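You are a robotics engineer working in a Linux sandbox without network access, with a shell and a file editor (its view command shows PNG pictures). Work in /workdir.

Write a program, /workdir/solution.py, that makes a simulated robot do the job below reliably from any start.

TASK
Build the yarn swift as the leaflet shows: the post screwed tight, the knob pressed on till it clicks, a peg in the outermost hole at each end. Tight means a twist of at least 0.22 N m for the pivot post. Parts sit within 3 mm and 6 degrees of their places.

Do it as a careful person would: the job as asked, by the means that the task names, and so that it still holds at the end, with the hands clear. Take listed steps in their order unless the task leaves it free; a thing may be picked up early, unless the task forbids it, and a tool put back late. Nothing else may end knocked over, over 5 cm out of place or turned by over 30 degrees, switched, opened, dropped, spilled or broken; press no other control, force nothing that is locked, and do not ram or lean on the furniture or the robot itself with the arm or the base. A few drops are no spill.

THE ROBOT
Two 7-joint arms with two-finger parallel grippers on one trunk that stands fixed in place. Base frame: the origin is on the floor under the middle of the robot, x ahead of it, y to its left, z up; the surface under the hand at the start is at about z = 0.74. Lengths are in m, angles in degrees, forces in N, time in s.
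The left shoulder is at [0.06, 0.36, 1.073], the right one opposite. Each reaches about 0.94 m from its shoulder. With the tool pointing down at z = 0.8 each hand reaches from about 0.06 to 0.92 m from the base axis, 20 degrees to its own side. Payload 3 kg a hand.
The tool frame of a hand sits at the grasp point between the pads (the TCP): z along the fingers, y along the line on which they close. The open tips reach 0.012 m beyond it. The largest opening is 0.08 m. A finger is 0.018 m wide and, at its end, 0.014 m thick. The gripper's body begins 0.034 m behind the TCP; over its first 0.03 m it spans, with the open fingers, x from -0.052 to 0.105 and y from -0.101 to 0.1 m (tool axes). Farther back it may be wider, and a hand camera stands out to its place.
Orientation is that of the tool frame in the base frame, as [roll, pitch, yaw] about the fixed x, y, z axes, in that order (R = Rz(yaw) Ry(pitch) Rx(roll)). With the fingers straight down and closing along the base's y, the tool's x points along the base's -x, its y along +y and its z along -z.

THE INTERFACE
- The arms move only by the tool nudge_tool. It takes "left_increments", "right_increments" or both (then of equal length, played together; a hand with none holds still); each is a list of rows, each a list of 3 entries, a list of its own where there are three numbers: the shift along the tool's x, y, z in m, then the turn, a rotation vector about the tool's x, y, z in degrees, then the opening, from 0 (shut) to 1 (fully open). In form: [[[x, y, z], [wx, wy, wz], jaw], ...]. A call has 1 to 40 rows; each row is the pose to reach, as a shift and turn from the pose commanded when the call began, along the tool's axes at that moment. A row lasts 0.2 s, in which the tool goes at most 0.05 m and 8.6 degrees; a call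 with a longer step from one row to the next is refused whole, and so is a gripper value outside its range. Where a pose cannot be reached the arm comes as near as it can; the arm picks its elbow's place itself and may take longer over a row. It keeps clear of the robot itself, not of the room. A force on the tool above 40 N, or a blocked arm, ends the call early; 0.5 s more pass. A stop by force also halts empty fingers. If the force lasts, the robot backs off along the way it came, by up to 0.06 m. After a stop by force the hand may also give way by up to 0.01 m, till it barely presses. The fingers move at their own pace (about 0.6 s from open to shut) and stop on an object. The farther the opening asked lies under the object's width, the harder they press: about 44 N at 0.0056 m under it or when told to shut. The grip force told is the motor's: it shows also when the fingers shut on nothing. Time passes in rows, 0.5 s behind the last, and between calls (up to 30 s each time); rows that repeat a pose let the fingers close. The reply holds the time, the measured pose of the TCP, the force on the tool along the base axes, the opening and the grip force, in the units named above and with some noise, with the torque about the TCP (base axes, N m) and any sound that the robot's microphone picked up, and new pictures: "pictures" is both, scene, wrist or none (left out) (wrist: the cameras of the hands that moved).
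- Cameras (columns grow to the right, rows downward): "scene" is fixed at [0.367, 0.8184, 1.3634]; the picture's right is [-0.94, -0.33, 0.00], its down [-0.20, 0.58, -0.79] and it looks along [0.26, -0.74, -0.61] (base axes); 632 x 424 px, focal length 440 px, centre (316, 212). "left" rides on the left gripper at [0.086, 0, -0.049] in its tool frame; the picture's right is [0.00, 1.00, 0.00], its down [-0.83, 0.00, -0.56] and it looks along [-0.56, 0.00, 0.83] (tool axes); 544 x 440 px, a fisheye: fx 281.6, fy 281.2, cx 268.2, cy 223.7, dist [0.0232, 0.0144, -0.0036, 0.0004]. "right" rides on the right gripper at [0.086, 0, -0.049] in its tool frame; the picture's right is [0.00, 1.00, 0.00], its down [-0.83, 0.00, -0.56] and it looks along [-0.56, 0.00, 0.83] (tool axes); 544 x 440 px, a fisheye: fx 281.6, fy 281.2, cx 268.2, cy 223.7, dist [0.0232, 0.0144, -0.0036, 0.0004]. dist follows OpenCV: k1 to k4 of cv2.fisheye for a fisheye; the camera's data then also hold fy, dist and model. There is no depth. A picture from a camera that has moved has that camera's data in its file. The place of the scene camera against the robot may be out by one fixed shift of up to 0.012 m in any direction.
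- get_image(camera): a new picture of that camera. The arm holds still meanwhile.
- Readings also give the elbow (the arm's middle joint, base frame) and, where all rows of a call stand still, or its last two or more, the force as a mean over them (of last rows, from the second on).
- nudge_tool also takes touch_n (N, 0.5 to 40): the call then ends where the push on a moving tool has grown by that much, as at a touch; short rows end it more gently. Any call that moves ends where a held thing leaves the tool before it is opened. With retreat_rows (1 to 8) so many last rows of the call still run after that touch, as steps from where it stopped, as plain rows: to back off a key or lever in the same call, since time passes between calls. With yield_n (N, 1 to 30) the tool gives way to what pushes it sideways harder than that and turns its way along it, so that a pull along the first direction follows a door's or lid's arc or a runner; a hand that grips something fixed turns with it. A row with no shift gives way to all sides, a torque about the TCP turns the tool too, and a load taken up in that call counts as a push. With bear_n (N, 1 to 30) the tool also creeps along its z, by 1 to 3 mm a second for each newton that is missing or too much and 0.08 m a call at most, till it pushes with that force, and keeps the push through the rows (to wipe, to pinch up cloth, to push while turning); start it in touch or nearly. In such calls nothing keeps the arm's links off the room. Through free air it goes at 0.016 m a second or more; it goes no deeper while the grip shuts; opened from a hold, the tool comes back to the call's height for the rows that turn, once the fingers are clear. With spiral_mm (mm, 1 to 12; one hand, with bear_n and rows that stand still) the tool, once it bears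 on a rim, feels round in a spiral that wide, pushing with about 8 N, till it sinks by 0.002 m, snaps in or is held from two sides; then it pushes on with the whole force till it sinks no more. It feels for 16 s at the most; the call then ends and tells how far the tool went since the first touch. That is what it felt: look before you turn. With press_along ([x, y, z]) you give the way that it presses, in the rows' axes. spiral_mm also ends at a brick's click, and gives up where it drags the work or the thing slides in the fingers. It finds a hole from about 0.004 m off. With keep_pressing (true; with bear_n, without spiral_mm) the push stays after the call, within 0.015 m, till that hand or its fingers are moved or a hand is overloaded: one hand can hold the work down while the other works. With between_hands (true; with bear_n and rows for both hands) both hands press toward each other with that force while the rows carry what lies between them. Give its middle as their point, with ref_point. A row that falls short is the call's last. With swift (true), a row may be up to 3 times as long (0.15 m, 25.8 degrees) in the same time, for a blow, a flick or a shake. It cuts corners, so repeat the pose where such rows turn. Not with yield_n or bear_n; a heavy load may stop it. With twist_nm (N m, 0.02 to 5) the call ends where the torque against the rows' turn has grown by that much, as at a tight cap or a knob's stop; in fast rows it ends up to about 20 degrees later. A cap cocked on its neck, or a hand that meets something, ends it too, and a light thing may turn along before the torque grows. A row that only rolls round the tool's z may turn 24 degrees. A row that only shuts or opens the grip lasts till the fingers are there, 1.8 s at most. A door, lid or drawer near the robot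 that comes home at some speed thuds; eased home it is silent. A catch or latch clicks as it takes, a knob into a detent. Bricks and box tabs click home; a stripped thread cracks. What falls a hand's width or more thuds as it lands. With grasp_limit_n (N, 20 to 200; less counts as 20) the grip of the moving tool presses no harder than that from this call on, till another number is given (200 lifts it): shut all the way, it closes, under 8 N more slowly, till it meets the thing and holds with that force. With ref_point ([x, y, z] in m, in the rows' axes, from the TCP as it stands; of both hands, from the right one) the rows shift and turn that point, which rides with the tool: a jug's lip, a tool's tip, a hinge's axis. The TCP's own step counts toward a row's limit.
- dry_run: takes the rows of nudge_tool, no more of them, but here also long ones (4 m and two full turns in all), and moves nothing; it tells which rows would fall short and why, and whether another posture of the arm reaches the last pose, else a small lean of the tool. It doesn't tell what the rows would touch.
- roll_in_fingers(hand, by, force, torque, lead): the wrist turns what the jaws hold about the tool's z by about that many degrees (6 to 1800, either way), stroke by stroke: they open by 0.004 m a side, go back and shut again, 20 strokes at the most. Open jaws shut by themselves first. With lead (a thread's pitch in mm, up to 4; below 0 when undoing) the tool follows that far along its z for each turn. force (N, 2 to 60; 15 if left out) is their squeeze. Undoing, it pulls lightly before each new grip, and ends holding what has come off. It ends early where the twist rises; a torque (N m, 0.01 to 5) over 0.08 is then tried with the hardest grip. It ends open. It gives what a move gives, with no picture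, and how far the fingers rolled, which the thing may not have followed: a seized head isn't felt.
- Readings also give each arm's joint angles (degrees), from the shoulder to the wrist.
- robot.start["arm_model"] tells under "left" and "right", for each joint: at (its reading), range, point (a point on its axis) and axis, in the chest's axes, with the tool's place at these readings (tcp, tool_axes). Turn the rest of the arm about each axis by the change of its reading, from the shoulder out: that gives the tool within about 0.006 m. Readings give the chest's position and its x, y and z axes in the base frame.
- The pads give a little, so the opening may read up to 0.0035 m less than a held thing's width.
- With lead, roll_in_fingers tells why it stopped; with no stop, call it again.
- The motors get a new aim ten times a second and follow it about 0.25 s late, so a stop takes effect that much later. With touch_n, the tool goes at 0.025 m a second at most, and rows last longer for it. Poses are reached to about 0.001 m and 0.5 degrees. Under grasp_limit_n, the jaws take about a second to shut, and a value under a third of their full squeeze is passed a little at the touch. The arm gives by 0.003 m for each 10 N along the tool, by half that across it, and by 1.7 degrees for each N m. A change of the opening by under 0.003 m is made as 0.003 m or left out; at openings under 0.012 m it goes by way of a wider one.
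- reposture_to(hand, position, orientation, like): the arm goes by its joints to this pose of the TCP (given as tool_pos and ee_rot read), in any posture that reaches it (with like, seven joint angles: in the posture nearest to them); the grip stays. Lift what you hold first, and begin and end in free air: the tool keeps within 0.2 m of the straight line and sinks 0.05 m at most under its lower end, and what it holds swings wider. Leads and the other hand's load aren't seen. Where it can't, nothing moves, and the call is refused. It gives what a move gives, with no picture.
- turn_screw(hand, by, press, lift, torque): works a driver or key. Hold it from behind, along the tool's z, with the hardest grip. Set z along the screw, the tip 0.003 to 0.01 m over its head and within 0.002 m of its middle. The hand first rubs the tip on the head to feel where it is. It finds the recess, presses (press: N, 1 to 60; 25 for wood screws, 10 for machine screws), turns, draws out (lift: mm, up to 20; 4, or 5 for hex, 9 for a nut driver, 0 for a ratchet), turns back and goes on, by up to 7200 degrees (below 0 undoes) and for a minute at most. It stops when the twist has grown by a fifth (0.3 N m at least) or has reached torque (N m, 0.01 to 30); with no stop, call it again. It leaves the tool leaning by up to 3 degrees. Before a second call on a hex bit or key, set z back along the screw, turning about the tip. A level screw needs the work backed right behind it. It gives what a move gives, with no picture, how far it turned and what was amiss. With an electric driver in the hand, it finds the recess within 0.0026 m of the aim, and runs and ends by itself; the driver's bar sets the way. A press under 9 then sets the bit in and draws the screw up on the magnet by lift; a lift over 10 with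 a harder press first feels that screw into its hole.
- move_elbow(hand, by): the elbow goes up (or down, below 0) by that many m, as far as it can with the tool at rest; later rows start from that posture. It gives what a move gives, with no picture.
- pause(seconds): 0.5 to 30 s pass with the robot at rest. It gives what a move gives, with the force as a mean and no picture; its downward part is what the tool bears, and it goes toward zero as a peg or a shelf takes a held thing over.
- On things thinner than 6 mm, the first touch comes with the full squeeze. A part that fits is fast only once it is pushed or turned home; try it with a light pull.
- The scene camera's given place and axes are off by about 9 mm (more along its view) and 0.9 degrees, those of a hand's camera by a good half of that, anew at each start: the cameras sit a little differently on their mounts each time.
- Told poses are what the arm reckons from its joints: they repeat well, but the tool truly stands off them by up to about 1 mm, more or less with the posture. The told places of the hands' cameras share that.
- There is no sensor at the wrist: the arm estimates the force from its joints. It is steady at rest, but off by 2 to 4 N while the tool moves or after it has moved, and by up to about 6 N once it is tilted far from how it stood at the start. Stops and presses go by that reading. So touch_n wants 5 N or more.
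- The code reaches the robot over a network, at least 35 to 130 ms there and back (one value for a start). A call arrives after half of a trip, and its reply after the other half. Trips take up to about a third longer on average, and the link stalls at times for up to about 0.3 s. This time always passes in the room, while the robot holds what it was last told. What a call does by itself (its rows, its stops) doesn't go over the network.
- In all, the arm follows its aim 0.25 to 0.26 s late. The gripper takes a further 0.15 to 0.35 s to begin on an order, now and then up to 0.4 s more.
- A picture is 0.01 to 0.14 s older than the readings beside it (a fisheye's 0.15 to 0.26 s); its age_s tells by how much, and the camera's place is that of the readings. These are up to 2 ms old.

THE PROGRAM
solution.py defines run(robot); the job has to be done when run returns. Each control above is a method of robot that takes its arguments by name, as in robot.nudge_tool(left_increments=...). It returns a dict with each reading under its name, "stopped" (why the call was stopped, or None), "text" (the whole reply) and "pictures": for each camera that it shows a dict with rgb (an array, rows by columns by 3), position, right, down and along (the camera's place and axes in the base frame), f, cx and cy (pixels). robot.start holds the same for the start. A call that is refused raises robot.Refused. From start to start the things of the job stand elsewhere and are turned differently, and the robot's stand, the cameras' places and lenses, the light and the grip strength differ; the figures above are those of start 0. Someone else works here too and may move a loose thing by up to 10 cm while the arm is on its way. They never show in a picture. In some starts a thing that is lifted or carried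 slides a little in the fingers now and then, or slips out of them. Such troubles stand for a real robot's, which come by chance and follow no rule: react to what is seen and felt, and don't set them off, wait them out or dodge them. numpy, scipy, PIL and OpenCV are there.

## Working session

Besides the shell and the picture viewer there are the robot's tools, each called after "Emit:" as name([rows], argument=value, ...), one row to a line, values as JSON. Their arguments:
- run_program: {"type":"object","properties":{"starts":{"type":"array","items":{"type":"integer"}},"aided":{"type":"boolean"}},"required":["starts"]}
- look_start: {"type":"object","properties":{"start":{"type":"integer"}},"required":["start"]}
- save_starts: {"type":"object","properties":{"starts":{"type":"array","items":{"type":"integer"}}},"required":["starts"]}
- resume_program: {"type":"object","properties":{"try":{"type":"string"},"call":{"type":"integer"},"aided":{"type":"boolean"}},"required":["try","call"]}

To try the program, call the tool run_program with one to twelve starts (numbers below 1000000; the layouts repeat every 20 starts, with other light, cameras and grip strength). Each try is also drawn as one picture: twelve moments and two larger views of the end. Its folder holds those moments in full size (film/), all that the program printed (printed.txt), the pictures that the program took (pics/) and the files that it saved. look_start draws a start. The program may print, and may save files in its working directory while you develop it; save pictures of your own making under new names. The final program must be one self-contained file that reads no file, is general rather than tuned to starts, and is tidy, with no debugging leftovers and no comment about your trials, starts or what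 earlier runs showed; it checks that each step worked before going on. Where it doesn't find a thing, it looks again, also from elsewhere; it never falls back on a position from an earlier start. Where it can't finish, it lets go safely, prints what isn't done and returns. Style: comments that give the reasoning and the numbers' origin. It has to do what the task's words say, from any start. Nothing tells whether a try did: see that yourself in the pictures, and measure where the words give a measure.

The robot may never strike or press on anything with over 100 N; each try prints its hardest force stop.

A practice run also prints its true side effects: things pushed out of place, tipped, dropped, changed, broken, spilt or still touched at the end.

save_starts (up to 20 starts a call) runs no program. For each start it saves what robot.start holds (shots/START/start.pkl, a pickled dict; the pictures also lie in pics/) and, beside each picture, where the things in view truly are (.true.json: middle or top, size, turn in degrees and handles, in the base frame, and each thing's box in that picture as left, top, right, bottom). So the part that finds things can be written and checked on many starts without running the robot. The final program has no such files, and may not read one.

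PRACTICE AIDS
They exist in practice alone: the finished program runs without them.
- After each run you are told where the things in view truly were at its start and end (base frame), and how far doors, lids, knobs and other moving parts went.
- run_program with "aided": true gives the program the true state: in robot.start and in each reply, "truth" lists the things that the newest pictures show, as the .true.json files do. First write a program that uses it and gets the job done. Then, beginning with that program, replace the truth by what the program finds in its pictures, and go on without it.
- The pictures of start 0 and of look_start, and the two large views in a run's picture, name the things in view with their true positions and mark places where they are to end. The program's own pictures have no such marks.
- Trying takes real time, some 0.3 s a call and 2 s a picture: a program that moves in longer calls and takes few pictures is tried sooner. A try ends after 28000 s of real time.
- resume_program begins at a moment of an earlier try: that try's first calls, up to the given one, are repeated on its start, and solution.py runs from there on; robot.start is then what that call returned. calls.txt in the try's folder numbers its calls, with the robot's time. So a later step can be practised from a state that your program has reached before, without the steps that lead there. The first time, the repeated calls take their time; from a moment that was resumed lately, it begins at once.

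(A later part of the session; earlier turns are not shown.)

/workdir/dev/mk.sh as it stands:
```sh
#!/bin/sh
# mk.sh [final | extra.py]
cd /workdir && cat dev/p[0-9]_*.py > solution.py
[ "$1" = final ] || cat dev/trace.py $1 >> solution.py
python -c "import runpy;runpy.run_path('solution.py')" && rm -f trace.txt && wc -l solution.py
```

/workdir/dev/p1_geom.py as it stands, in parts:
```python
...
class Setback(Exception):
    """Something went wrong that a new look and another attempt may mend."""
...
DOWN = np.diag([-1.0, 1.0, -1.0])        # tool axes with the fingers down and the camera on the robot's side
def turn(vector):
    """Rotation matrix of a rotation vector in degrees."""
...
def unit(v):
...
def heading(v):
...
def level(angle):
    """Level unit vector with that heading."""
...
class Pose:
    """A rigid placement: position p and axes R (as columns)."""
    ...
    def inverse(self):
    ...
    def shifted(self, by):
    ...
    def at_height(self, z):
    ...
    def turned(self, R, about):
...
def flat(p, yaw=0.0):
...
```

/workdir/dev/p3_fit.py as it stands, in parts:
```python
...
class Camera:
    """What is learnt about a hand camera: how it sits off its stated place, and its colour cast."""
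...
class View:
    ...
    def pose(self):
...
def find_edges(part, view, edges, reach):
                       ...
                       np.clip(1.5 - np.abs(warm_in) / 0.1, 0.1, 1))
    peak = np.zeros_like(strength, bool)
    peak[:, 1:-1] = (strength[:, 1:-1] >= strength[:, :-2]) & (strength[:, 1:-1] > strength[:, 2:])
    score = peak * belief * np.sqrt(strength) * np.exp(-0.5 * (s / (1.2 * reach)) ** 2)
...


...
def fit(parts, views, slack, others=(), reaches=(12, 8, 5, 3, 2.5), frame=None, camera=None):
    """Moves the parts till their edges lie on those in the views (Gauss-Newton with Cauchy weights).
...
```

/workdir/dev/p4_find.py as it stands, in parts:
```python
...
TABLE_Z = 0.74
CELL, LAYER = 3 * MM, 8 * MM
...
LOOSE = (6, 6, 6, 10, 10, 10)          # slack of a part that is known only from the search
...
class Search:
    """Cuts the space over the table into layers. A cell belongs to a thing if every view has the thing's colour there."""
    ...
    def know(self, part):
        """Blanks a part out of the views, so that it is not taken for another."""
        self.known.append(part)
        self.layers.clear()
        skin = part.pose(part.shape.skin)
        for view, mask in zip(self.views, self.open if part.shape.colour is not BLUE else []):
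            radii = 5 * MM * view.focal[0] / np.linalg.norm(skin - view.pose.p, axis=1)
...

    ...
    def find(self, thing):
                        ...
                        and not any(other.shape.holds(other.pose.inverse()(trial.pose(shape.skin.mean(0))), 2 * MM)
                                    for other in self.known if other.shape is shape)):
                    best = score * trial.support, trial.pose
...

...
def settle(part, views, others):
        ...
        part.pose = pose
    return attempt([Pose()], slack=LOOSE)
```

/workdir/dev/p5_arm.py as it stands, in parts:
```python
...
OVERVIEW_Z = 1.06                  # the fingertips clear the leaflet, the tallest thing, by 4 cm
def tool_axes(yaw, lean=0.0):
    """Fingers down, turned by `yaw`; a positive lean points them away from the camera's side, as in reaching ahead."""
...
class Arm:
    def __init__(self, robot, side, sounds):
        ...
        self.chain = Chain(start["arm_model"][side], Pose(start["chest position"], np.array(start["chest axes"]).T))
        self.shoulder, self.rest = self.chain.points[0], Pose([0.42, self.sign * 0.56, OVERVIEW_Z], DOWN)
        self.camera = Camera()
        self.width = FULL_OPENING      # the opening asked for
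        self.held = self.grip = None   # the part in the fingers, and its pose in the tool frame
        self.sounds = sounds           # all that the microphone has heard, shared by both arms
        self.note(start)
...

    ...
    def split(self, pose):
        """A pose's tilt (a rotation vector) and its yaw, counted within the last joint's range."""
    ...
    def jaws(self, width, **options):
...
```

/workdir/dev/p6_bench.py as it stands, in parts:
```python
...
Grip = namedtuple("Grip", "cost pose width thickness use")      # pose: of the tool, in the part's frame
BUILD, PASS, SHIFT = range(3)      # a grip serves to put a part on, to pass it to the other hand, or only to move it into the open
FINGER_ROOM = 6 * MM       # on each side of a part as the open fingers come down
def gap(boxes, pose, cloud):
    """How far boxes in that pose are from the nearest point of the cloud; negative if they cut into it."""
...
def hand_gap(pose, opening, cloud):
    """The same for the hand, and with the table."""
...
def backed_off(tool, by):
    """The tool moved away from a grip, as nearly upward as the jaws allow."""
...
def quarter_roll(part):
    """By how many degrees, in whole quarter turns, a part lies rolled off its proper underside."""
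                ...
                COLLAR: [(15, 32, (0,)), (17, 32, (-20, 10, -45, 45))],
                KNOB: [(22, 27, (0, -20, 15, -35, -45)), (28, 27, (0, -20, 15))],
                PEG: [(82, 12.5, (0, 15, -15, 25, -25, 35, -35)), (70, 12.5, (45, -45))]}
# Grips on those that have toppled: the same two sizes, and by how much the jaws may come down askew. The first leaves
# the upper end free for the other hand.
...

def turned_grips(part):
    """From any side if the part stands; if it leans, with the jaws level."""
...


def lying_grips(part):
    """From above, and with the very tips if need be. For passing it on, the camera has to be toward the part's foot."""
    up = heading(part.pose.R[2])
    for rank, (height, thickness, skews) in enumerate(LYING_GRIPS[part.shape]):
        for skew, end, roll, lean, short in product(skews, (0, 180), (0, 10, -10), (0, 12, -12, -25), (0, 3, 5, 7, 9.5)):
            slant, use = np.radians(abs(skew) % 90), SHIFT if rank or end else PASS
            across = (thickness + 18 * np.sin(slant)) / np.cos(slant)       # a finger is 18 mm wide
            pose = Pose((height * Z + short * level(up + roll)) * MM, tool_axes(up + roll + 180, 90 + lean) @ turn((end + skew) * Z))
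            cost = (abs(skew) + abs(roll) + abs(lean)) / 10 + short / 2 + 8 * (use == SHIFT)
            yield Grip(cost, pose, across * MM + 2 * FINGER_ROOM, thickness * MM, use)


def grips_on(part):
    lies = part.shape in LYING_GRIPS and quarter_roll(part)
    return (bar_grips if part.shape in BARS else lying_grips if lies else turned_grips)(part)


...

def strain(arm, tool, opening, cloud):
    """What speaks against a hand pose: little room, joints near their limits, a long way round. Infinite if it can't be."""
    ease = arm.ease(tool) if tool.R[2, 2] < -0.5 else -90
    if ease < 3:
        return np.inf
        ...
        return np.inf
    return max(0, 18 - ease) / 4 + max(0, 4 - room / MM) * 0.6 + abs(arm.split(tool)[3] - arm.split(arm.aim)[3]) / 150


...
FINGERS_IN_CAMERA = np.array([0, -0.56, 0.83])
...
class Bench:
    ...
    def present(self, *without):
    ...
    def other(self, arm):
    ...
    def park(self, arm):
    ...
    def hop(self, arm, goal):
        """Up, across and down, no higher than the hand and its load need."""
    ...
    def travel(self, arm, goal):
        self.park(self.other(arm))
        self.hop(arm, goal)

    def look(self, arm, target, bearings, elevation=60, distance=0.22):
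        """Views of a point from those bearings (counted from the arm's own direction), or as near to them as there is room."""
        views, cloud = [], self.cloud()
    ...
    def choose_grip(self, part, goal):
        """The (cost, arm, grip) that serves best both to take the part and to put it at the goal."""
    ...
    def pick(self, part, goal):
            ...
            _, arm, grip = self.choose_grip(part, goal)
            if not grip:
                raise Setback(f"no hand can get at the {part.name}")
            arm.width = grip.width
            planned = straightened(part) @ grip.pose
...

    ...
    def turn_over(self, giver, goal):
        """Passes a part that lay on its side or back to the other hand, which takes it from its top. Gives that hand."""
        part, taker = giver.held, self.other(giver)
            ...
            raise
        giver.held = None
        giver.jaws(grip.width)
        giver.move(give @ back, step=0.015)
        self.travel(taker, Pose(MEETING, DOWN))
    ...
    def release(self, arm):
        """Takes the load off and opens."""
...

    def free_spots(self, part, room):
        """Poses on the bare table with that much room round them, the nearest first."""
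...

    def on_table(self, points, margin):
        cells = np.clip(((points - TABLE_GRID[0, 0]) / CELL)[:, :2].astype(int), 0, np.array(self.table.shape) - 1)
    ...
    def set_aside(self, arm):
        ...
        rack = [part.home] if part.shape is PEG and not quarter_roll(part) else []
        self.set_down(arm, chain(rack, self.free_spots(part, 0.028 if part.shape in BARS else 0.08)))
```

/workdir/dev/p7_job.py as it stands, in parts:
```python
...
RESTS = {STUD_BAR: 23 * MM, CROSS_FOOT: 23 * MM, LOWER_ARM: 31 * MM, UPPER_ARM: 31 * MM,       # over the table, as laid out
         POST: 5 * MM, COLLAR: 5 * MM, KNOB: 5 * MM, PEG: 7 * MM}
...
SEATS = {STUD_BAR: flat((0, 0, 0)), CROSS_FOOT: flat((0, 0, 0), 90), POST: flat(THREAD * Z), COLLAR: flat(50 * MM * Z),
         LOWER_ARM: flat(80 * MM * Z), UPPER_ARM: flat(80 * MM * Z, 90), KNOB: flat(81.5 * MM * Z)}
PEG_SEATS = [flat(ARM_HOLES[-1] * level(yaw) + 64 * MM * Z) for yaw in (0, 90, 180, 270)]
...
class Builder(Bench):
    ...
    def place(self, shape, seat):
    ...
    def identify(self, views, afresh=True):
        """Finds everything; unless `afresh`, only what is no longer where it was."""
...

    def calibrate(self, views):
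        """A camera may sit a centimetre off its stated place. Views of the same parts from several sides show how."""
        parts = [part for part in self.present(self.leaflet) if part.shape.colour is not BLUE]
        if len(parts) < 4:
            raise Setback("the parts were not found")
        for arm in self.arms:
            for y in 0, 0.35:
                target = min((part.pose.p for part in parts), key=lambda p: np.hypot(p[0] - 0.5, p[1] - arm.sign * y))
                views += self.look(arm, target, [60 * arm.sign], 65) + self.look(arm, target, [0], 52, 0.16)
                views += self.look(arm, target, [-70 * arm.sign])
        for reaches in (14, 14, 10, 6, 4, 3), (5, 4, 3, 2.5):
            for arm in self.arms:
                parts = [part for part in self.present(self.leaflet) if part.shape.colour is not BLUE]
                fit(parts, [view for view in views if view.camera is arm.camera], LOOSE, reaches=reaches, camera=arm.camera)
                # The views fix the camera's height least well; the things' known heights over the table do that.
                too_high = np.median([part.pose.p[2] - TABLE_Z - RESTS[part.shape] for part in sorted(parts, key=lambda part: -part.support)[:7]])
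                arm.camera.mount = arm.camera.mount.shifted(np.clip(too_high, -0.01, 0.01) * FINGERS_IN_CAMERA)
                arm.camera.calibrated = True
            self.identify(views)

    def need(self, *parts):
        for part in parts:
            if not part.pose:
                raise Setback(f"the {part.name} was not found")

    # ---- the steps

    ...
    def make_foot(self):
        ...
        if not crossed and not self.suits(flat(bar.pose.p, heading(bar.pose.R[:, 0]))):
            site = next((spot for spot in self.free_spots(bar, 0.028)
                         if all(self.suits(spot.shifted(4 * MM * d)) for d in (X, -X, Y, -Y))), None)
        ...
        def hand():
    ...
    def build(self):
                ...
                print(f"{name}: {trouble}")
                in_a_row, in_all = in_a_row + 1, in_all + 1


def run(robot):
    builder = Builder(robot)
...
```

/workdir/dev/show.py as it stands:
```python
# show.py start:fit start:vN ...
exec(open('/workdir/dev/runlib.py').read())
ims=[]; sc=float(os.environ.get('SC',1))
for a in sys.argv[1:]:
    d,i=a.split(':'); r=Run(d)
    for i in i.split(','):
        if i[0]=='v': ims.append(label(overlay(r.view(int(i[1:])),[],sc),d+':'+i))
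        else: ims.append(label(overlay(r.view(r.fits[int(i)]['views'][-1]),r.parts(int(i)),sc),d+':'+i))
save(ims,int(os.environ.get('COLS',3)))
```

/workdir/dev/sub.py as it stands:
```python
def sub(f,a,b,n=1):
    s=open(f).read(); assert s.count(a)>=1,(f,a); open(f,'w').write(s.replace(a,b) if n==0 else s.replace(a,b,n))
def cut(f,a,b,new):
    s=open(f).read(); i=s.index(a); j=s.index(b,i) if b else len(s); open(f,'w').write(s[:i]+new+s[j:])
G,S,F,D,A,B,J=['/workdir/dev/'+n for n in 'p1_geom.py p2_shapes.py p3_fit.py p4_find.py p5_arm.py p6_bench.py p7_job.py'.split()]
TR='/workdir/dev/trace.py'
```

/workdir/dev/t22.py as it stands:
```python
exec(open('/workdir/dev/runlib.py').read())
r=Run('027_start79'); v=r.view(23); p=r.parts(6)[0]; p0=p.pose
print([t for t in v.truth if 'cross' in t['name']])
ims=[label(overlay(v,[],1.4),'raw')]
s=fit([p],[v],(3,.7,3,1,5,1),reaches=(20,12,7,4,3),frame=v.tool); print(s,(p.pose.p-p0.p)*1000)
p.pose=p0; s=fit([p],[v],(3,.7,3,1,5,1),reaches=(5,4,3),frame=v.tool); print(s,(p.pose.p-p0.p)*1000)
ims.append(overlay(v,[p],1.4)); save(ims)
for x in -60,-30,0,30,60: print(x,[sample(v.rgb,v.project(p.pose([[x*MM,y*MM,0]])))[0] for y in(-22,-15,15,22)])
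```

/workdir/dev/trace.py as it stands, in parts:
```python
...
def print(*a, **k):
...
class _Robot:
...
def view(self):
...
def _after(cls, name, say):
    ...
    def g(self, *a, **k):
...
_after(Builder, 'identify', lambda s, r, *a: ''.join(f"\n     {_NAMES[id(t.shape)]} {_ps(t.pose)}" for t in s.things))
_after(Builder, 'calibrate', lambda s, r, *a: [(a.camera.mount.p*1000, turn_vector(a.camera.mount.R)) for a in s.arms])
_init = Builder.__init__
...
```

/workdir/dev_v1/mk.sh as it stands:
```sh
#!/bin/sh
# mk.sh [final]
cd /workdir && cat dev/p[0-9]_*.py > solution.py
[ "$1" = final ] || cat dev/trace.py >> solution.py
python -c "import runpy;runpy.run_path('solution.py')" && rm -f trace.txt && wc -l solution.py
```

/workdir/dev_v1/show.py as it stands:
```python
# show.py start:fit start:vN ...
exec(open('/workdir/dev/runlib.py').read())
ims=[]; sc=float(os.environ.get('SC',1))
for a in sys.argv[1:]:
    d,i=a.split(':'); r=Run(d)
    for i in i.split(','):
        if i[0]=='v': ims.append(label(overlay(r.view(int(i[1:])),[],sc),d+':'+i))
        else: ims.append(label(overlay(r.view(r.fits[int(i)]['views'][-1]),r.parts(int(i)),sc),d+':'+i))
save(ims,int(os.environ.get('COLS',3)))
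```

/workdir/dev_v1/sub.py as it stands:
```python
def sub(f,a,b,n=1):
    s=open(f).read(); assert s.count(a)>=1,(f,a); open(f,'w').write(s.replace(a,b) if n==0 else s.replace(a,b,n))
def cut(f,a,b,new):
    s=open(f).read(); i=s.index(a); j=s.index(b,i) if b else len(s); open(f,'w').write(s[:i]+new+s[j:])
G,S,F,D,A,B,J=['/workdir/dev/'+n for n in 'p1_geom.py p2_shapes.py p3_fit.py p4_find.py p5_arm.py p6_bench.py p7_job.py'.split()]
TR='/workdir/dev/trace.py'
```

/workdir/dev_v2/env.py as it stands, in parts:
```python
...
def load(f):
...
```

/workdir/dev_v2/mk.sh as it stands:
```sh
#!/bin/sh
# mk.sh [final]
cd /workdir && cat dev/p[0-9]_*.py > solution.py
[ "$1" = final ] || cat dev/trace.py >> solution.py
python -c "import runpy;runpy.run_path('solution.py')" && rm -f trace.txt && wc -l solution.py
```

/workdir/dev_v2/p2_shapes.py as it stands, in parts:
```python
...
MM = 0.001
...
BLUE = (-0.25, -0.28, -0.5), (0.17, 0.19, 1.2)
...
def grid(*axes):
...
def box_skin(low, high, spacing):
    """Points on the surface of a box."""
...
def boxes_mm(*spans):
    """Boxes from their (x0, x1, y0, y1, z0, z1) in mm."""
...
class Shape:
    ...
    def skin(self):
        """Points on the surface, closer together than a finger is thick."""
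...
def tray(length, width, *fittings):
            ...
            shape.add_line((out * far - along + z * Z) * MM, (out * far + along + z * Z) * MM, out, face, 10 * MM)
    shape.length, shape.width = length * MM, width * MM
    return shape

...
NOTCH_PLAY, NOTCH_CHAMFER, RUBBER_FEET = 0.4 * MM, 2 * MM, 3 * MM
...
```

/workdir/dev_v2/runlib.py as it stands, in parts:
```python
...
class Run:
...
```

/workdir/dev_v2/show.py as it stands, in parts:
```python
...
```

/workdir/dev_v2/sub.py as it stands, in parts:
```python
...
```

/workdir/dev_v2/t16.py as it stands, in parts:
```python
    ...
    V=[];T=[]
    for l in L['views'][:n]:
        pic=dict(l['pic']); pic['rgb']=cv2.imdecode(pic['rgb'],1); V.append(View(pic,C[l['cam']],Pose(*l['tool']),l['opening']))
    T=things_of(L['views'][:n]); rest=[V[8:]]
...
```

```bash
cd /workdir; python - <<'E'
exec(open('/workdir/dev/sub.py').read())
sub(F,'''    peak = np.zeros_like(strength, bool)
''','''    if part.shape in BARS:       # seen at a flat angle, the varnish may shine white
        belief = np.maximum(belief, 0.4 * (np.abs(unit(part.pose.inverse()(view.pose.p) - points)[:, 2:]) < 0.45))
    peak = np.zeros_like(strength, bool)
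''')
sub(A,'''        self.sounds = sounds ''','''        self.setbacks = []             # the poses in which something went wrong
        self.sounds = sounds ''')
cut(B,'def strain(','    ease = arm.ease','''def strain(arm, tool, opening, cloud):
    """What speaks against a hand pose: joints near their limits, little room, a long way round, and setbacks that it
    had about there and so turned (within 37 degrees). Infinite if it can't be."""
''')
sub(B,'''    return max(0, 18 - ease) / 4 + max(0, 4 - room / MM) * 0.6 + abs(arm.split(tool)[3] - arm.split(arm.aim)[3]) / 150
''','''    failed = sum(np.linalg.norm(tool.p - pose.p) < 0.12 and np.trace(tool.R.T @ pose.R) > 2.6 for pose in arm.setbacks)
    return max(0, 18 - ease) / 4 + max(0, 4 - room / MM) * 0.6 + abs(arm.split(tool)[3] - arm.split(arm.aim)[3]) / 150 + 2 * failed
''')
sub(J,'''                in_a_row, in_all = in_a_row + 1, in_all + 1
''','''                in_a_row, in_all = in_a_row + 1, in_all + 1
                for arm in self.arms:
                    arm.setbacks.append(arm.pose)
''')
E
python dev/t22.py | head -3; for s in 61 62 65; do echo == $s; sed -n '/INJECT/,$p' runs/027_start$s/trace.txt | grep -v "^     [^P]\|^     PEG\|identify\|track_foot" | head -28 | cut -c1-200 | sed 's/ c[0-9]*\]/]/'; done
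```

```text
[{'name': 'cross foot', 'centre': [0.589, 0.092, 0.801], 'size': [0.242, 0.036, 0.023], 'yaw': -151.0, 'tilt': 0, 'foot_top_z': [0.789, 0.813]}]
0.9090909090909091 [-0.5 -0.4  0.4]
0.9393939393939394 [-0.5 -0.4  0.4]
== 61
[78 t189] INJECT post [ 469.5 -375.9  830.2] y0.2 up[  1.8 -21.4]
[79 t191] PRINT standing the post on the stud: dropped on purpose
     POST [ 546.8 -335.2  763.4] y113.9 up[-19.3  53.9]
[102 t241] fit#12 settle<pick [34, 35] True POST [ 548.3 -333.4  764.5] y175.7 up[-18.1  54.4] 1.00
[102 t241] choose_grip post cost 9.9 right [ 0.  0. 72.] y18.5 up[ 56.4 -10.3] use 2
[104 t247] fit#13 pick<_pick_drop [36] True POST [ 548.5 -333.3  764.7] y-144.4 up[-18.2  54.3] 1.00
[106 t252] reach_down err [ 0.3 -0.4 -0.4]
[107 t253] grasp post at [ 525.9 -265.4  764.3] y108.6 up[9.6 3. ] opening 6.7 grip [-71.5  -0.   -0.2] y-89.5 up[57.3  0. ] j [-119.2  -36.   141.6  136.5   80.5   19.5   23.2]
[115 t271] sink short 8.2 lag 2.1 err [-0.2 -0.1] [ 780.7 -394.1  762.3] y-0.1 up[-0.3  4.5] j [-155.3  -64.8  140.7   77.    49.8   56.4 -207.6] F [-0.1 -2.   7.7]
[122 t288] fit#14 settle<pick [37, 38] True POST [ 711.  -394.4  761.5] y89.7 up[57.3 -0.5] 0.99
[122 t288] choose_grip post cost 0.4 right [ 0.  0. 24.] y165.0 up[ 55.3 -14.9] use 1
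[124 t291] fit#15 pick<_pick_drop [39] True POST [ 711.1 -394.4  762. ] y88.7 up[57.3 -0.5] 1.00
[126 t297] reach_down err [-0.2 -0.1 -0.3]
[127 t299] grasp post at [ 734.9 -394.7  761.7] y179.6 up[ 0.1 -0. ] opening 32.9 grip [23.8  0.  -0.3] y90.3 up[-57.3  -0. ] j [-136.2  -72.8  119.8   90.1   70.6   61.5  -36.4]
[130 t305] fit#16 check_grip<g [40] True POST [ 496.8    0.9 1059.9] y90.2 up[57.3  0. ] 0.90
[130 t305] check_grip opening 32.9 grip [22.8  0.1 -0.2] y88.8 up[-57.3   0.2]
[134 t321] grasp post at [ 520.8    0.4 1107.1] y74.8 up[-0.  -0.1] opening 7.8 grip [-1.3 -0.  69.6] y-29.9 up[-0.3  0. ] j [  7.7   5.7  31.4 107.   -3.1  68.1 -65. ]
[136 t324] PRINT standing the post on the stud: the right hand did not get to its place (it fell short)
[138 t326] nudge_tool ['stopped in row 3 (left hand): the held thing left the tool; the commanded pose is now the measured one'] stopped in row 3 (left hand): the held thing left the tool; the com
[138 t326] PRINT standing the post on the stud: the right hand did not get to its place (stopped in row 3 (left hand): the held thing left the tool; the commanded pose is now the measured one)
[151 t354] nudge_tool ['heard: thud, thud'] None
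     POST [ 358.9 -559.1  756. ] y66.0 up[57.3 -1. ]
[162 t383] fit#18 settle<pick [49, 50] True POST [ 359.7 -558.9  756.3] y81.0 up[57.3 -1.7] 1.00
[162 t383] choose_grip post cost 0.3 right [ 0.  0. 24.] y175.8 up[57.1 -4.2] use 1
[164 t386] fit#19 pick<_pick_drop [51] True POST [ 359.8 -559.8  756.6] y87.4 up[57.3 -0.9] 1.00
[166 t391] reach_down err [ 0.1 -0.3  0.5]
[167 t393] grasp post at [ 383.8 -560.3  757.1] y179.2 up[ 0.2 -0. ] opening 32.9 grip [24.   0.   0.4] y89.0 up[-57.3  -0. ] j [-38.8  20.1   3.3 156.  -15.3   3.9 -19.6]
[170 t400] fit#20 check_grip<g [52] True POST [ 496.1    0.1 1061.3] y135.8 up[57.1 -0.5] 0.97
== 62
[99 t225] INJECT post [ 497.9 -314.4  830.1] y1.6 up[ 10.3 -18.7]
[100 t227] PRINT standing the post on the stud: dropped on purpose
     POST [ 508.7 -267.4  761.7] y82.9 up[-46.9  32.9]
[124 t276] fit#14 settle<pick [37, 38] True POST [ 508.8 -267.7  762.8] y46.6 up[-46.8  33. ] 0.98
[124 t276] choose_grip post cost 6.5 left [ 0.  0. 24.] y-177.2 up[51.9  2.6] use 1
[128 t292] fit#15 pick<_pick_drop [39] True POST [ 508.5 -267.3  762.7] y53.9 up[-46.9  32.9] 1.00
[130 t297] reach_down err [0.3 0.4 0.2]
[131 t299] grasp post at [ 489.2 -253.1  762.9] y-34.7 up[ 20.  -13.8] opening 33.0 grip [21.6  0.  10.4] y-173.3 up[-51.9  -0. ] j [  30.    60.2   29.3   86.   -72.4   28.6 -111.4]
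[134 t310] fit#16 check_grip<g [40] True POST [ 498.3    0.4 1049. ] y-7.2 up[52.1 -0.6] 0.95
[134 t310] check_grip opening 33.0 grip [21.7  0.5 10.8] y-173.2 up[-51.9  -0.3]
[134 t310] PRINT standing the post on the stud: the post cannot be turned over as it is held
[136 t312] PRINT standing the post on the stud: there is no room to put the post down
[138 t316] PRINT standing the post on the stud: there is no room to put the post down
[140 t319] PRINT standing the post on the stud: there is no room to put the post down
[142 t323] PRINT standing the post on the stud: there is no room to put the post down
[144 t326] PRINT clearing the hands: there is no room to put the post down
[144 t326] PRINT Not done: standing the post on the stud; screwing the post down; tightening the post; putting on the collar; putting on the lower arm; putting on the upper arm; putting on the kno
== 65
[78 t190] INJECT post [ 456.  -465.2  829.9] y-0.7 up[ 4.5 21. ]
[79 t192] PRINT standing the post on the stud: dropped on purpose
     POST [ 448.2 -535.6  750.8] y81.7 up[ 9.8 53.9]
[102 t244] fit#12 settle<pick [34, 35] True POST [ 446.4 -533.3  754.6] y73.3 up[10. 53.] 0.73
[102 t244] choose_grip post cost 0.3 right [ 0.  0. 24.] y-177.9 up[57.3  2.1] use 1
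[104 t247] fit#13 pick<_pick_drop [36] True POST [ 445.7 -533.1  756.4] y73.4 up[10.1 52.3] 0.57
[106 t253] reach_down err [0.2 0.1 0.6]
[107 t255] grasp post at [ 450.1 -511.1  766. ] y-101.2 up[ 4.  20.8] opening 32.8 grip [24.4 -0.   0.6] y-90.1 up[-57.3   0. ] j [ -55.2   24.6   28.2  145.4   26.3   21.4 -132.6]
[110 t262] fit#14 check_grip<g [37] True POST [ 501.3   -0.8 1054. ] y-16.3 up[56.9  1. ] 0.54
[110 t262] check_grip opening 32.8 grip [18.  -0.7  6.2] y-163.2 up[-56.8   0.8]
[116 t281] PRINT standing the post on the stud: the fingers missed the post
[119 t292] PRINT standing the post on the stud: there is no room to put the post down
[121 t295] PRINT standing the post on the stud: there is no room to put the post down
[123 t298] PRINT standing the post on the stud: there is no room to put the post down
[125 t302] PRINT standing the post on the stud: there is no room to put the post down
[127 t306] PRINT clearing the hands: there is no room to put the post down
[127 t306] PRINT Not done: standing the post on the stud; screwing the post down; tightening the post; putting on the collar; putting on the lower arm; putting on the upper arm; putting on the kno
```

```bash
cd /workdir; for s in 67 64 73; do echo == $s; tac runs/027_start$s/trace.txt | sed '/INJECT/q' | tac | grep -v "^     [^PK]\|^     PEG_\|identify\|track_\|no room" | grep -v "^     PEG.* 74[5-9].[0-9 ]\]" | { [ $s = 64 ] && tail -n +32 || cat; } | head -16 | cut -c1-170 | sed 's/ t[0-9]* c[0-9]*\]/]/'; done; python dev/show.py 027_start65:12,14 027_start66:12 027_start67:14 027_start68:12 027_start75:14
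```

```text
== 67
[100] INJECT post [ 535.6 -257.   829.8] y-2.2 up[-11.1 -18. ]
[101] PRINT standing the post on the stud: dropped on purpose
     KNOB [ 467.8 -208.5  745.4] y2.3 up[-0. -0.]
     POST [ 550.3 -254.7  762.5] y56.7 up[52.7 21.8]
[125] fit#14 settle<pick [37, 38] True POST [ 550.3 -254.7  762. ] y64.7 up[52.8 21.6] 1.00
[125] choose_grip post cost inf 
[125] PRINT standing the post on the stud: no hand can get at the post
     KNOB [ 468.3 -207.8  744.3] y3.4 up[-0.  0.]
     POST [ 595.1 -236.6  763.1] y-116.7 up[-53.6 -20.3]
[149] fit#16 settle<pick [47, 48] True POST [ 595.8 -236.3  766.4] y2.3 up[-52.8 -21.7] 0.81
[149] choose_grip post cost 8.5 right [ 0.  0. 72.] y26.9 up[57.3 -2. ] use 2
[151] fit#17 pick<_pick_drop [49] True POST [ 590.2 -238.9  766. ] y1.4 up[-52.8 -21.7] 0.73
[155] fit#18 settle<pick [50, 51] True POST [ 595.5 -236.2  766.1] y11.9 up[-52.9 -21.5] 0.74
[155] choose_grip post cost 8.3 right [ 0.  0. 72.] y28.1 up[57.3 -0.8] use 2
[157] fit#19 pick<_pick_drop [52] True POST [ 590.7 -238.2  765.7] y11.7 up[-52.9 -21.7] 0.69
[161] fit#20 settle<pick [53, 54] True POST [ 596.2 -235.9  765.2] y11.9 up[-53.  -21.3] 0.74
== 64
[476] PRINT putting in a peg: the peg is not where it was
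     KNOB [645.5  34.4 844.5] y-88.8 up[0. 0.]
     POST [645.5  34.4 763. ] y-88.8 up[0. 0.]
     PEG [ 649.5 -130.5  827. ] y-88.6 up[0. 0.]
     PEG [810.4  38.4 827. ] y-88.6 up[0. 0.]
     PEG [ 778.1 -267.9  757.5] y133.7 up[-11.4  56.1]
     PEG [641.5 199.4 827. ] y-88.6 up[0. 0.]
[495] choose_grip peg cost inf 
[499] fit#78 settle<pick [104, 105] False PEG [ 778.1 -267.9  757.5] y133.7 up[-11.4  56.1] 0.00
[499] PRINT putting in a peg: the peg is not where it was
     KNOB [645.4  34.5 844.5] y-88.8 up[0. 0.]
     POST [645.4  34.5 763. ] y-88.8 up[0. 0.]
     PEG [ 649.6 -130.5  827. ] y-88.5 up[0. 0.]
     PEG [810.3  38.6 827. ] y-88.5 up[0. 0.]
     PEG [ 776.7 -269.1  759.9] y-93.1 up[-10.5  56.3]
     PEG [641.2 199.4 827. ] y-88.5 up[0. 0.]
== 73
[306] INJECT knob [ 391.4 -382.3  877.5] y-2.4 up[32.1  6.3]
[307] nudge_tool ['heard: thud'] None
[307] PRINT putting on the knob: dropped on purpose
     KNOB [ 395.  -389.7  756.1] y-46.2 up[ 38.8 -41.2]
     POST [479.6  32.2 763. ] y-89.3 up[0. 0.]
[330] fit#45 settle<pick [65, 66] True KNOB [ 395.1 -390.3  757.1] y-15.0 up[ 40.2 -40.6] 0.93
[330] choose_grip knob cost 4.0 right [0. 0. 3.] y177.6 up[56.  -2.4] use 1
[332] fit#46 pick<_pick_drop [67] True KNOB [ 395.3 -390.1  757.5] y-17.1 up[ 39.2 -41.5] 0.98
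[334] reach_down err [ 0.1 -0.8  0.2]
[335] grasp knob at [ 397.5 -393.   757.9] y133.1 up[-5.2  5.7] opening 22.7 grip [ 3.6 -0.   0.9] y168.9 up[-56.    0.3] j [-46.1  20.8  28.7 158.6 -32.   11.5 
[338] fit#47 check_grip<g [68] True KNOB [ 514.5    0.7 1060.9] y24.9 up[57.1  0.2] 1.00
[338] check_grip opening 22.7 grip [ 5.2 -0.1 -2.1] y156.5 up[-57.   0.]
[338] PRINT putting on the knob: the knob cannot be turned over as it is held
[348] PRINT Not done: putting on the knob; pressing the knob on; putting in a peg; putting in a peg; putting in a peg; putting in a peg; looking the swift over
```

View /workdir/v/s.png

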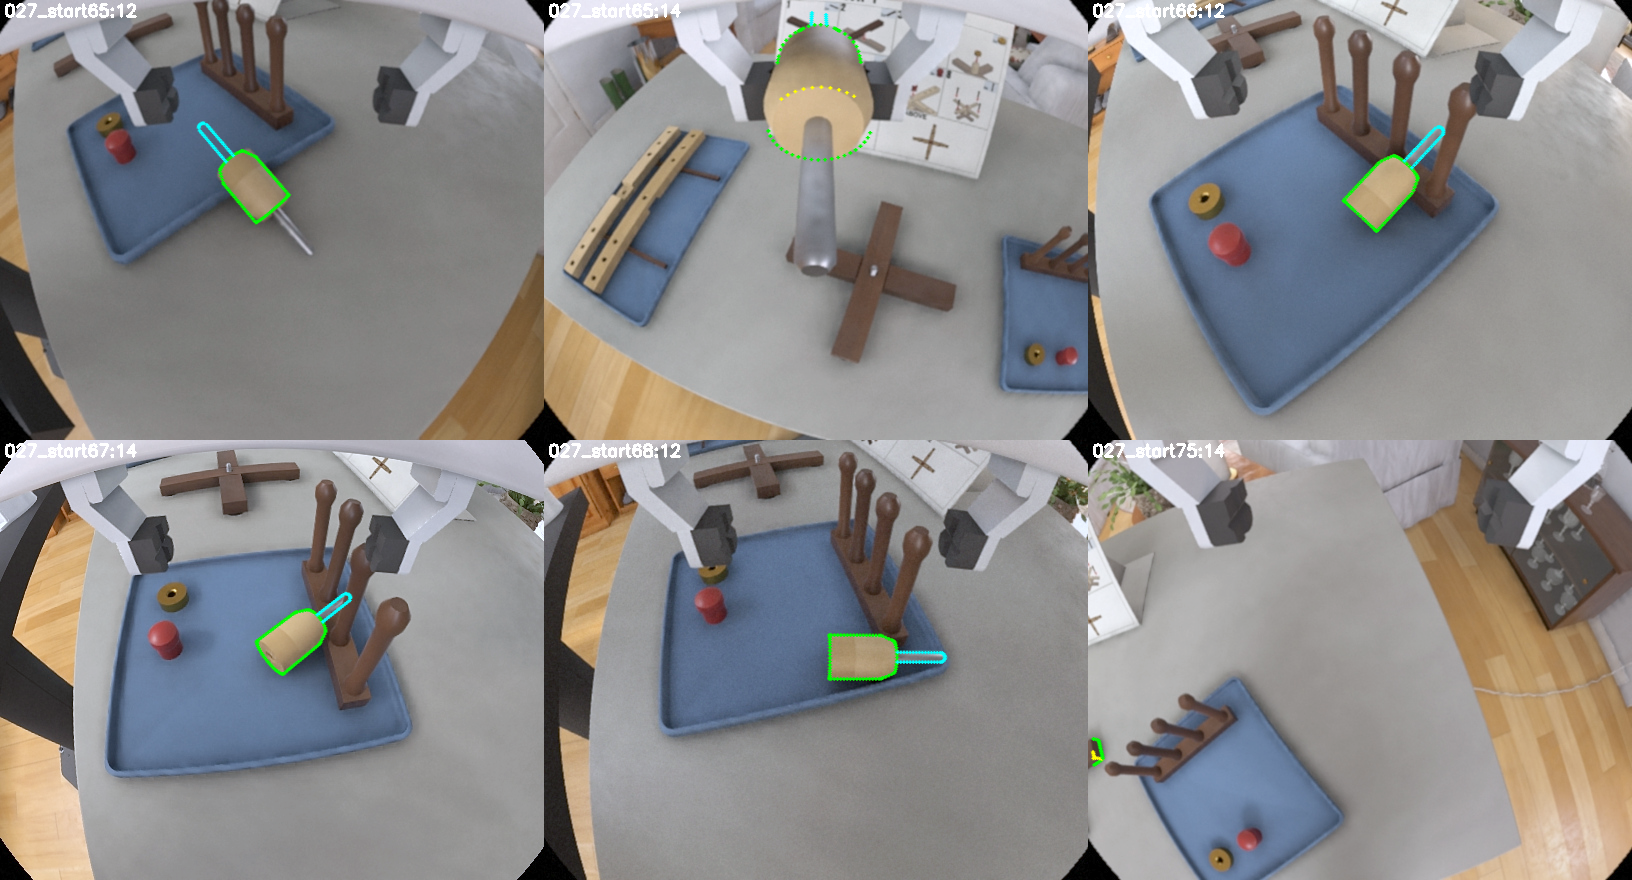

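```bash
cd /workdir; python - <<'E'
exec(open('/workdir/dev/sub.py').read())
# flip hypothesis
sub(D,'''    return attempt([Pose()], slack=LOOSE)
''','''    middle = pose(part.shape.profiles[0][0][-1] / 2 * Z)       # of the coloured body, which the search may have end for end
    return attempt([Pose()] + [Pose().turned(turn(180 * pose.R[:, 0]), middle)] * bool(pose.R[2, 2] < 0.8), slack=LOOSE)
''')
sub(D,'for other in self.known if other.shape is shape)):','for other in self.known if other.shape in (shape, ARM_TRAY, PEG_TRAY))):')
cut(D,'''        skin = part.pose(part.shape.skin)
        for view, mask in zip''','            radii =','''        skin = part.pose(part.shape.fittings if part.shape.colour is BLUE else part.shape.skin)
        for view, mask in zip(self.views, self.open):
''')
sub(D,'"""Blanks a part out of the views, so that it is not taken for another."""','"""Blanks a part, or a tray\'s wooden fittings, out of the views, so that it is not taken for another."""')
sub(S,'''    shape.length, shape.width = length * MM, width * MM
''','''    shape.fittings = np.concatenate([box_skin(low, high, 8 * MM) for low, high in boxes_mm(*fittings)])
''')
# grips
sub(B,'(28, 27, (0, -20, 15))]','(28, 27, (0, 15)), (30, 27, (0, 15))]')
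cut(B,'# Grips on those that have toppled','def turned_grips','''# Grips on those that have toppled: the same two sizes, by how much the jaws may come down askew, and the use.
LYING_GRIPS = {POST: [(24, 34, (0,), PASS), (7, 34, (0,), PASS), (72, 8, (0, 25, -25, 45, -45), SHIFT), (25, 50, (90,), SHIFT)],
               KNOB: [(1, 23.4, (0,), PASS), (22, 27, (0,), SHIFT), (15.5, 31, (90,), SHIFT)],
               PEG: [(45, 12.5, (0,), PASS), (42, 12.5, (25, -25, 45, -45), SHIFT), (78, 12.5, (0, 25, -25, 45, -45), SHIFT),
                     (18, 17.6, (0,), SHIFT), (102, 17.6, (0,), SHIFT)]}


''')
cut(B,'def lying_grips','def grips_on','''def lying_grips(part):
    """From above, and with the very tips if need be. To pass the part on, hand and camera have to be off its top."""
    up = heading(part.pose.R[2])
    for rank, (height, thickness, skews, best_use) in enumerate(LYING_GRIPS[part.shape]):
        for skew, end, roll, lean in product(skews, (0, 180), (0, 10, -10, 30, -30), (0, 12, -12, 25, -25, 45, -45)):
            axes, slant = tool_axes(up + roll + 180, 90 + lean) @ turn((end + skew) * Z), np.radians(abs(skew) % 90)
            across = (thickness + 18 * np.sin(slant)) / np.cos(slant)       # a finger is 18 mm wide
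            use = SHIFT if end or lean < 0 else best_use
            for short in (18,) if thickness > 40 else (0, 3, 5, 7, 9.5):       # at the post's shoulder a finger stays over the axle
                cost = rank / 4 + (abs(skew) % 90 + abs(roll) + abs(lean)) / 10 + short / 2 + 8 * (use == SHIFT)
                yield Grip(cost, Pose((height * Z + short * level(up + roll)) * MM, axes), across * MM + 2 * FINGER_ROOM, thickness * MM, use)


''')
cut(B,'    ease = arm.ease(tool) if','    failed = sum(','''    room = np.inf
    for by in 0, 0.02, 0.045:
        room = min(room, hand_gap(backed_off(tool, by), opening, cloud)) if tool.R[2, 2] < -0.5 else 0
        if room < 0.8 * MM:
            return np.inf
    ease = arm.ease(tool)
    if ease < 3:
        return np.inf
''')
# handover
sub(B,'''        if not grip:
            raise Setback(f"the {part.name} cannot be turned over as it is held")
''','''        if not grip:
            return giver
''')
sub(B,'which takes it from its top. Gives that hand."""','which takes it from its top. Gives the hand that has it."""')
sub(B,'''        giver.held = None
        giver.jaws(grip.width)
''','''        self.release(giver)
''')
# free spots
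cut(B,'    def free_spots(','    def on_table(','''    def free_spots(self, part):
        """Poses on the bare table with room round them for the fingers, and higher up for the hand; the nearest first."""
        shape, cloud, lying = part.shape, self.cloud(part), Pose(R=turn(quarter_roll(part) * X))
        rest = TABLE_Z - lying(shape.skin)[:, 2].min() + RUBBER_FEET * (shape in (STUD_BAR, CROSS_FOOT) and not quarter_roll(part))
        tall, steps = cloud[cloud[:, 2] > TABLE_Z + 0.045], np.arange(-0.42, 0.43, 0.015)
        changes = grid(steps, steps, (0, 15, -15, 35, -35, 60, -60, 90) if shape in BARS else (0,)).reshape(-1, 3)
        along = heading(part.pose.R[:, 0]) if shape in BARS else 90       # a toppled part is laid with its foot toward the robot
        for x, y, yaw in changes[np.argsort(np.linalg.norm(changes * (1, 1, 2 * MM), axis=1))]:
            spot = flat(part.pose.p + (x, y, 0), along + yaw).at_height(rest) @ lying
            if (self.on_table(spot(shape.skin[::7]), 0.04) and np.all(np.linalg.norm((tall - spot.p)[:, :2], axis=1) > 0.13)
                    and gap([shape.bounds], spot, cloud) > 0.028):
                yield spot

''')
sub(B,'self.free_spots(part, 0.028 if part.shape in BARS else 0.08)','self.free_spots(part)')
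sub(J,'self.free_spots(bar, 0.028)','self.free_spots(bar)')
# shoulder flip
sub(A,'''        self.shoulder, self.rest = self.chain.points[0], Pose([0.42, self.sign * 0.56, OVERVIEW_Z], DOWN)
''','''        self.shoulder = self.chain.points[0]
        self.rest = Pose([0.54, self.sign * 0.62, OVERVIEW_Z], DOWN)       # the upper arm stands upright there
''')
sub(B,'''        self.park(self.other(arm))
        self.hop(arm, goal)
''','''        self.park(self.other(arm))
        if abs(arm.joints[2]) > 70:
            self.park(arm)
        self.hop(arm, goal)
''')
sub(TR,'''_after(Builder, 'calibrate',''','''_after(Bench, 'hop', lambda s, r, arm, *a: f"{arm.side} {arm.pose.p*1000} j {arm.joints}")
_after(Builder, 'calibrate',''')
E
cat > dev/state.py <<'E'
# rebuild a Builder from the k-th 'identify' block of a run's trace
exec(open('/workdir/dev/runlib.py').read())
import re
class R0: start=pickle.load(open('/workdir/shots/0/start.pkl','rb'))
def parse(s):
    n=[float(x) for x in re.findall(r'-?\d+\.\d*',s)]
    if not n: return None
    u=np.radians(n[4:6]); z=np.array([*u,np.sqrt(max(0,1-u@u))]); 
    if z[2]>.5: y=unit(np.cross(z,level(n[3])))
    else: y=unit(np.cross(z,Z))
    return Pose(np.array(n[:3])*MM,np.column_stack([np.cross(y,unit(z)),y,unit(z)]))
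def builder(run,k):
    r=Run(run); L=open(r.d+'/trace.txt').read().split('\n'); i=[i for i,l in enumerate(L) if '] identify' in l][k]; call=int(L[i][1:].split()[0])
    b=Builder(R0)
    for t,l in zip(b.things,L[i+1:]): t.pose=parse(l)
    for a in b.arms: a.camera=r.C[a.side]; a.aim=a.pose=a.rest
    V=[r.view(j) for j in [j for j,v in enumerate(r.L['views']) if v['call']<=call][-8:]]
    b.table=cv2.distanceTransform(Search(V).table, cv2.DIST_L2, 5) * CELL
    b.centre=b.stud_bar.pose.p; b.foot_yaw=heading(b.stud_bar.pose.R[:,0]); b.arm_yaw=heading(b.lower_arm.pose.R[:,0])
    for p in [b.stud_bar,b.cross_foot,b.post,b.collar,b.lower_arm,b.upper_arm,b.knob]+b.pegs:
        for seat in PEG_SEATS if p.shape is PEG else [flat((0,0,0))] if p is b.post else [SEATS[p.shape]]:
            if p.pose and np.linalg.norm(b.place(p.shape,seat).p-p.pose.p)<.002: b.built[p]=seat
    b.screwing=3*(b.post in b.built)
    return r,b,V
def try_grip(b,p):
    t0=time.time(); goal=b.place(p.shape,SEATS.get(p.shape) or [s for s in PEG_SEATS if s not in b.built.values()][0]); c,arm,g=b.choose_grip(p,goal)
    return f"{p.name} {p.pose.p*1000} {p.pose.R[:,2]} cost {c:.1f} "+(f"{arm.side} use {g.use} at {g.pose.p*1000} dir {(p.pose@g.pose).R[:,2]}" if g else '')+f" {time.time()-t0:.0f}s"
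E
cat > dev/t24.py <<'E'
exec(open('/workdir/dev/state.py').read())
for s,k in (65,3),(66,3),(66,4),(67,3),(67,4),(68,3),(75,3),(64,-1),(64,-2):
    r,b,V=builder(f'027_start{s}',k); p=b.post if s!=64 else [p for p in b.pegs if p not in b.built][0]; p.handled=True; p.pose=None
    b.identify(V,afresh=False); print(s,k,try_grip(b,p) if p.pose else 'not found',flush=True)
E
python dev/t24.py
```

```text
65 3 post [ 455.4 -489.8  769.9] [-0.2 -0.9 -0.3] cost 0.8 right use 1 at [ 0.  0. 24.] dir [ 0.1  0.3 -1. ] 0s
66 3 post [ 482.1 -410.   760.6] [0.9 0.1 0.4] cost 3.0 right use 1 at [0. 0. 7.] dir [ 0.4  0.  -0.9] 0s
66 4 post [ 481.5 -409.9  761.2] [0.9 0.1 0.4] cost 3.7 right use 1 at [0. 0. 7.] dir [ 0.4  0.  -0.9] 0s
67 3 post [ 550.2 -254.7  762.6] [0.9 0.4 0.1] cost 7.1 left use 1 at [-3.   0.2  7. ] dir [ 0.3 -0.  -0.9] 1s
67 4 post [ 550.6 -254.4  761.7] [0.9 0.4 0.1] cost 5.4 left use 1 at [0. 0. 7.] dir [ 0.3 -0.  -0.9] 1s
68 3 post [ 494.1 -349.2  761. ] [ 0.9 -0.5  0. ] cost 26.8 right use 2 at [-8.5 -4.3 72. ] dir [-0.4  0.6 -0.6] 14s
75 3 post [ 463.4 -407.9  745.5] [-0. -0.  1.] cost 0.5 right use 0 at [ 0.  0. 70.] dir [ 0.  0. -1.] 1s
64 -1 not found
64 -2 peg [ 753.7 -261.   775.9] [ 1.  -0.  -0.3] cost 6.4 right use 1 at [-3.   0.1 45. ] dir [ 0.2 -0.2 -1. ] 1s
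```

```bash
cd /workdir; python - <<'E'
exec(open('/workdir/dev/sub.py').read())
sub('dev/t16.py',"    for l in L['views'][:n]:\n","    W=L['views'][:n]\n    if W[0]['tool'][0][0]<.5: W[0],W[1],W[4],W[5]=W[1],W[0],W[5],W[4]\n    for l in W:\n")
sub(J,'''        if len(parts) < 4:
            raise Setback("the parts were not found")
''','''        if len(parts) < 7:
            raise Setback("most of the parts were not found")
''')
E
(python dev/t16.py runs/027_start6[0123] runs/021_start58 > v/a.txt &  python dev/t16.py runs/027_start6[4-8] > v/b.txt; wait); cat v/a.txt v/b.txt; for d in runs/02[157]_*; do echo -n "${d: -2}:$(sed -n '3,16p' $d/trace.txt | grep -c None) "; done
```

```text
60 first worst 1.4 cpu 79 []
   afresh [] worst 1.5 cpu 96 []
61 first worst 1.3 cpu 68 []
   afresh [] worst 1.6 cpu 87 []
62 first worst 1.6 cpu 68 []
   afresh [] worst 2.1 cpu 85 []
63 first worst 1.3 cpu 63 []
   afresh [] worst 2.1 cpu 81 []
58 first worst 1.2 cpu 58 []
   afresh [] worst 1.2 cpu 74 []
64 first worst 2.4 cpu 67 []
   afresh [] worst 2.7 cpu 84 []
65 first worst 1.6 cpu 70 []
   afresh [] worst 2.1 cpu 88 []
66 first worst 1.3 cpu 69 []
   afresh [] worst 3.5 cpu 86 ['CROSS_FOOT [-0.4  0.5  3.4] tilt 5']
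67 first worst 1.2 cpu 60 []
   afresh [] worst 1.5 cpu 76 []
68 first worst 1.2 cpu 64 []
   afresh [] worst 1.7 cpu 81 []
40:2 41:0 42:0 44:0 47:0 48:0 49:0 50:0 51:0 57:0 58:0 59:0 43:0 44:0 46:0 49:0 50:0 51:0 52:0 53:0 54:0 55:0 56:0 57:0 60:8 61:0 62:0 63:0 64:0 65:0 66:0 67:0 68:0 73:0 75:0 79:0 
```

```bash
cd /workdir; python - <<'E'
exec(open('/workdir/dev/sub.py').read())
cut(J,'    def calibrate(','    def need(','''    def calibrate(self, views):
        """A camera may sit a centimetre off its stated place. Views of the same parts from several sides show how."""
        def found():
            parts = [part for part in self.present() if part.shape in RESTS]
            if len(parts) < 7:       # of eleven
                for arm in self.arms:
                    arm.camera = Camera()
                raise Setback("too few of the parts were found")
            return parts

        for arm in self.arms:
            for y in 0, 0.35:
                target = min((part.pose.p for part in found()), key=lambda p: np.hypot(p[0] - 0.5, p[1] - arm.sign * y))
                views += self.look(arm, target, [60 * arm.sign], 65) + self.look(arm, target, [0], 52, 0.16)
                views += self.look(arm, target, [-70 * arm.sign])
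        for reaches in (14, 14, 10, 6, 4, 3), (5, 4, 3, 2.5):
            for arm in self.arms:
                fit(found(), [view for view in views if view.camera is arm.camera], LOOSE, reaches=reaches, camera=arm.camera)
                # The views fix the camera's height least well; the things' known heights over the table do that.
                best = sorted(found(), key=lambda part: -part.support)[:7]
                too_high = np.median([part.pose.p[2] - TABLE_Z - RESTS[part.shape] for part in best])
                arm.camera.mount = arm.camera.mount.shifted(np.clip(too_high, -0.01, 0.01) * FINGERS_IN_CAMERA)
                arm.camera.calibrated = True
            self.identify(views)

''')
E
dev/mk.sh dev/inject.py
```

```text
1736 solution.py
```

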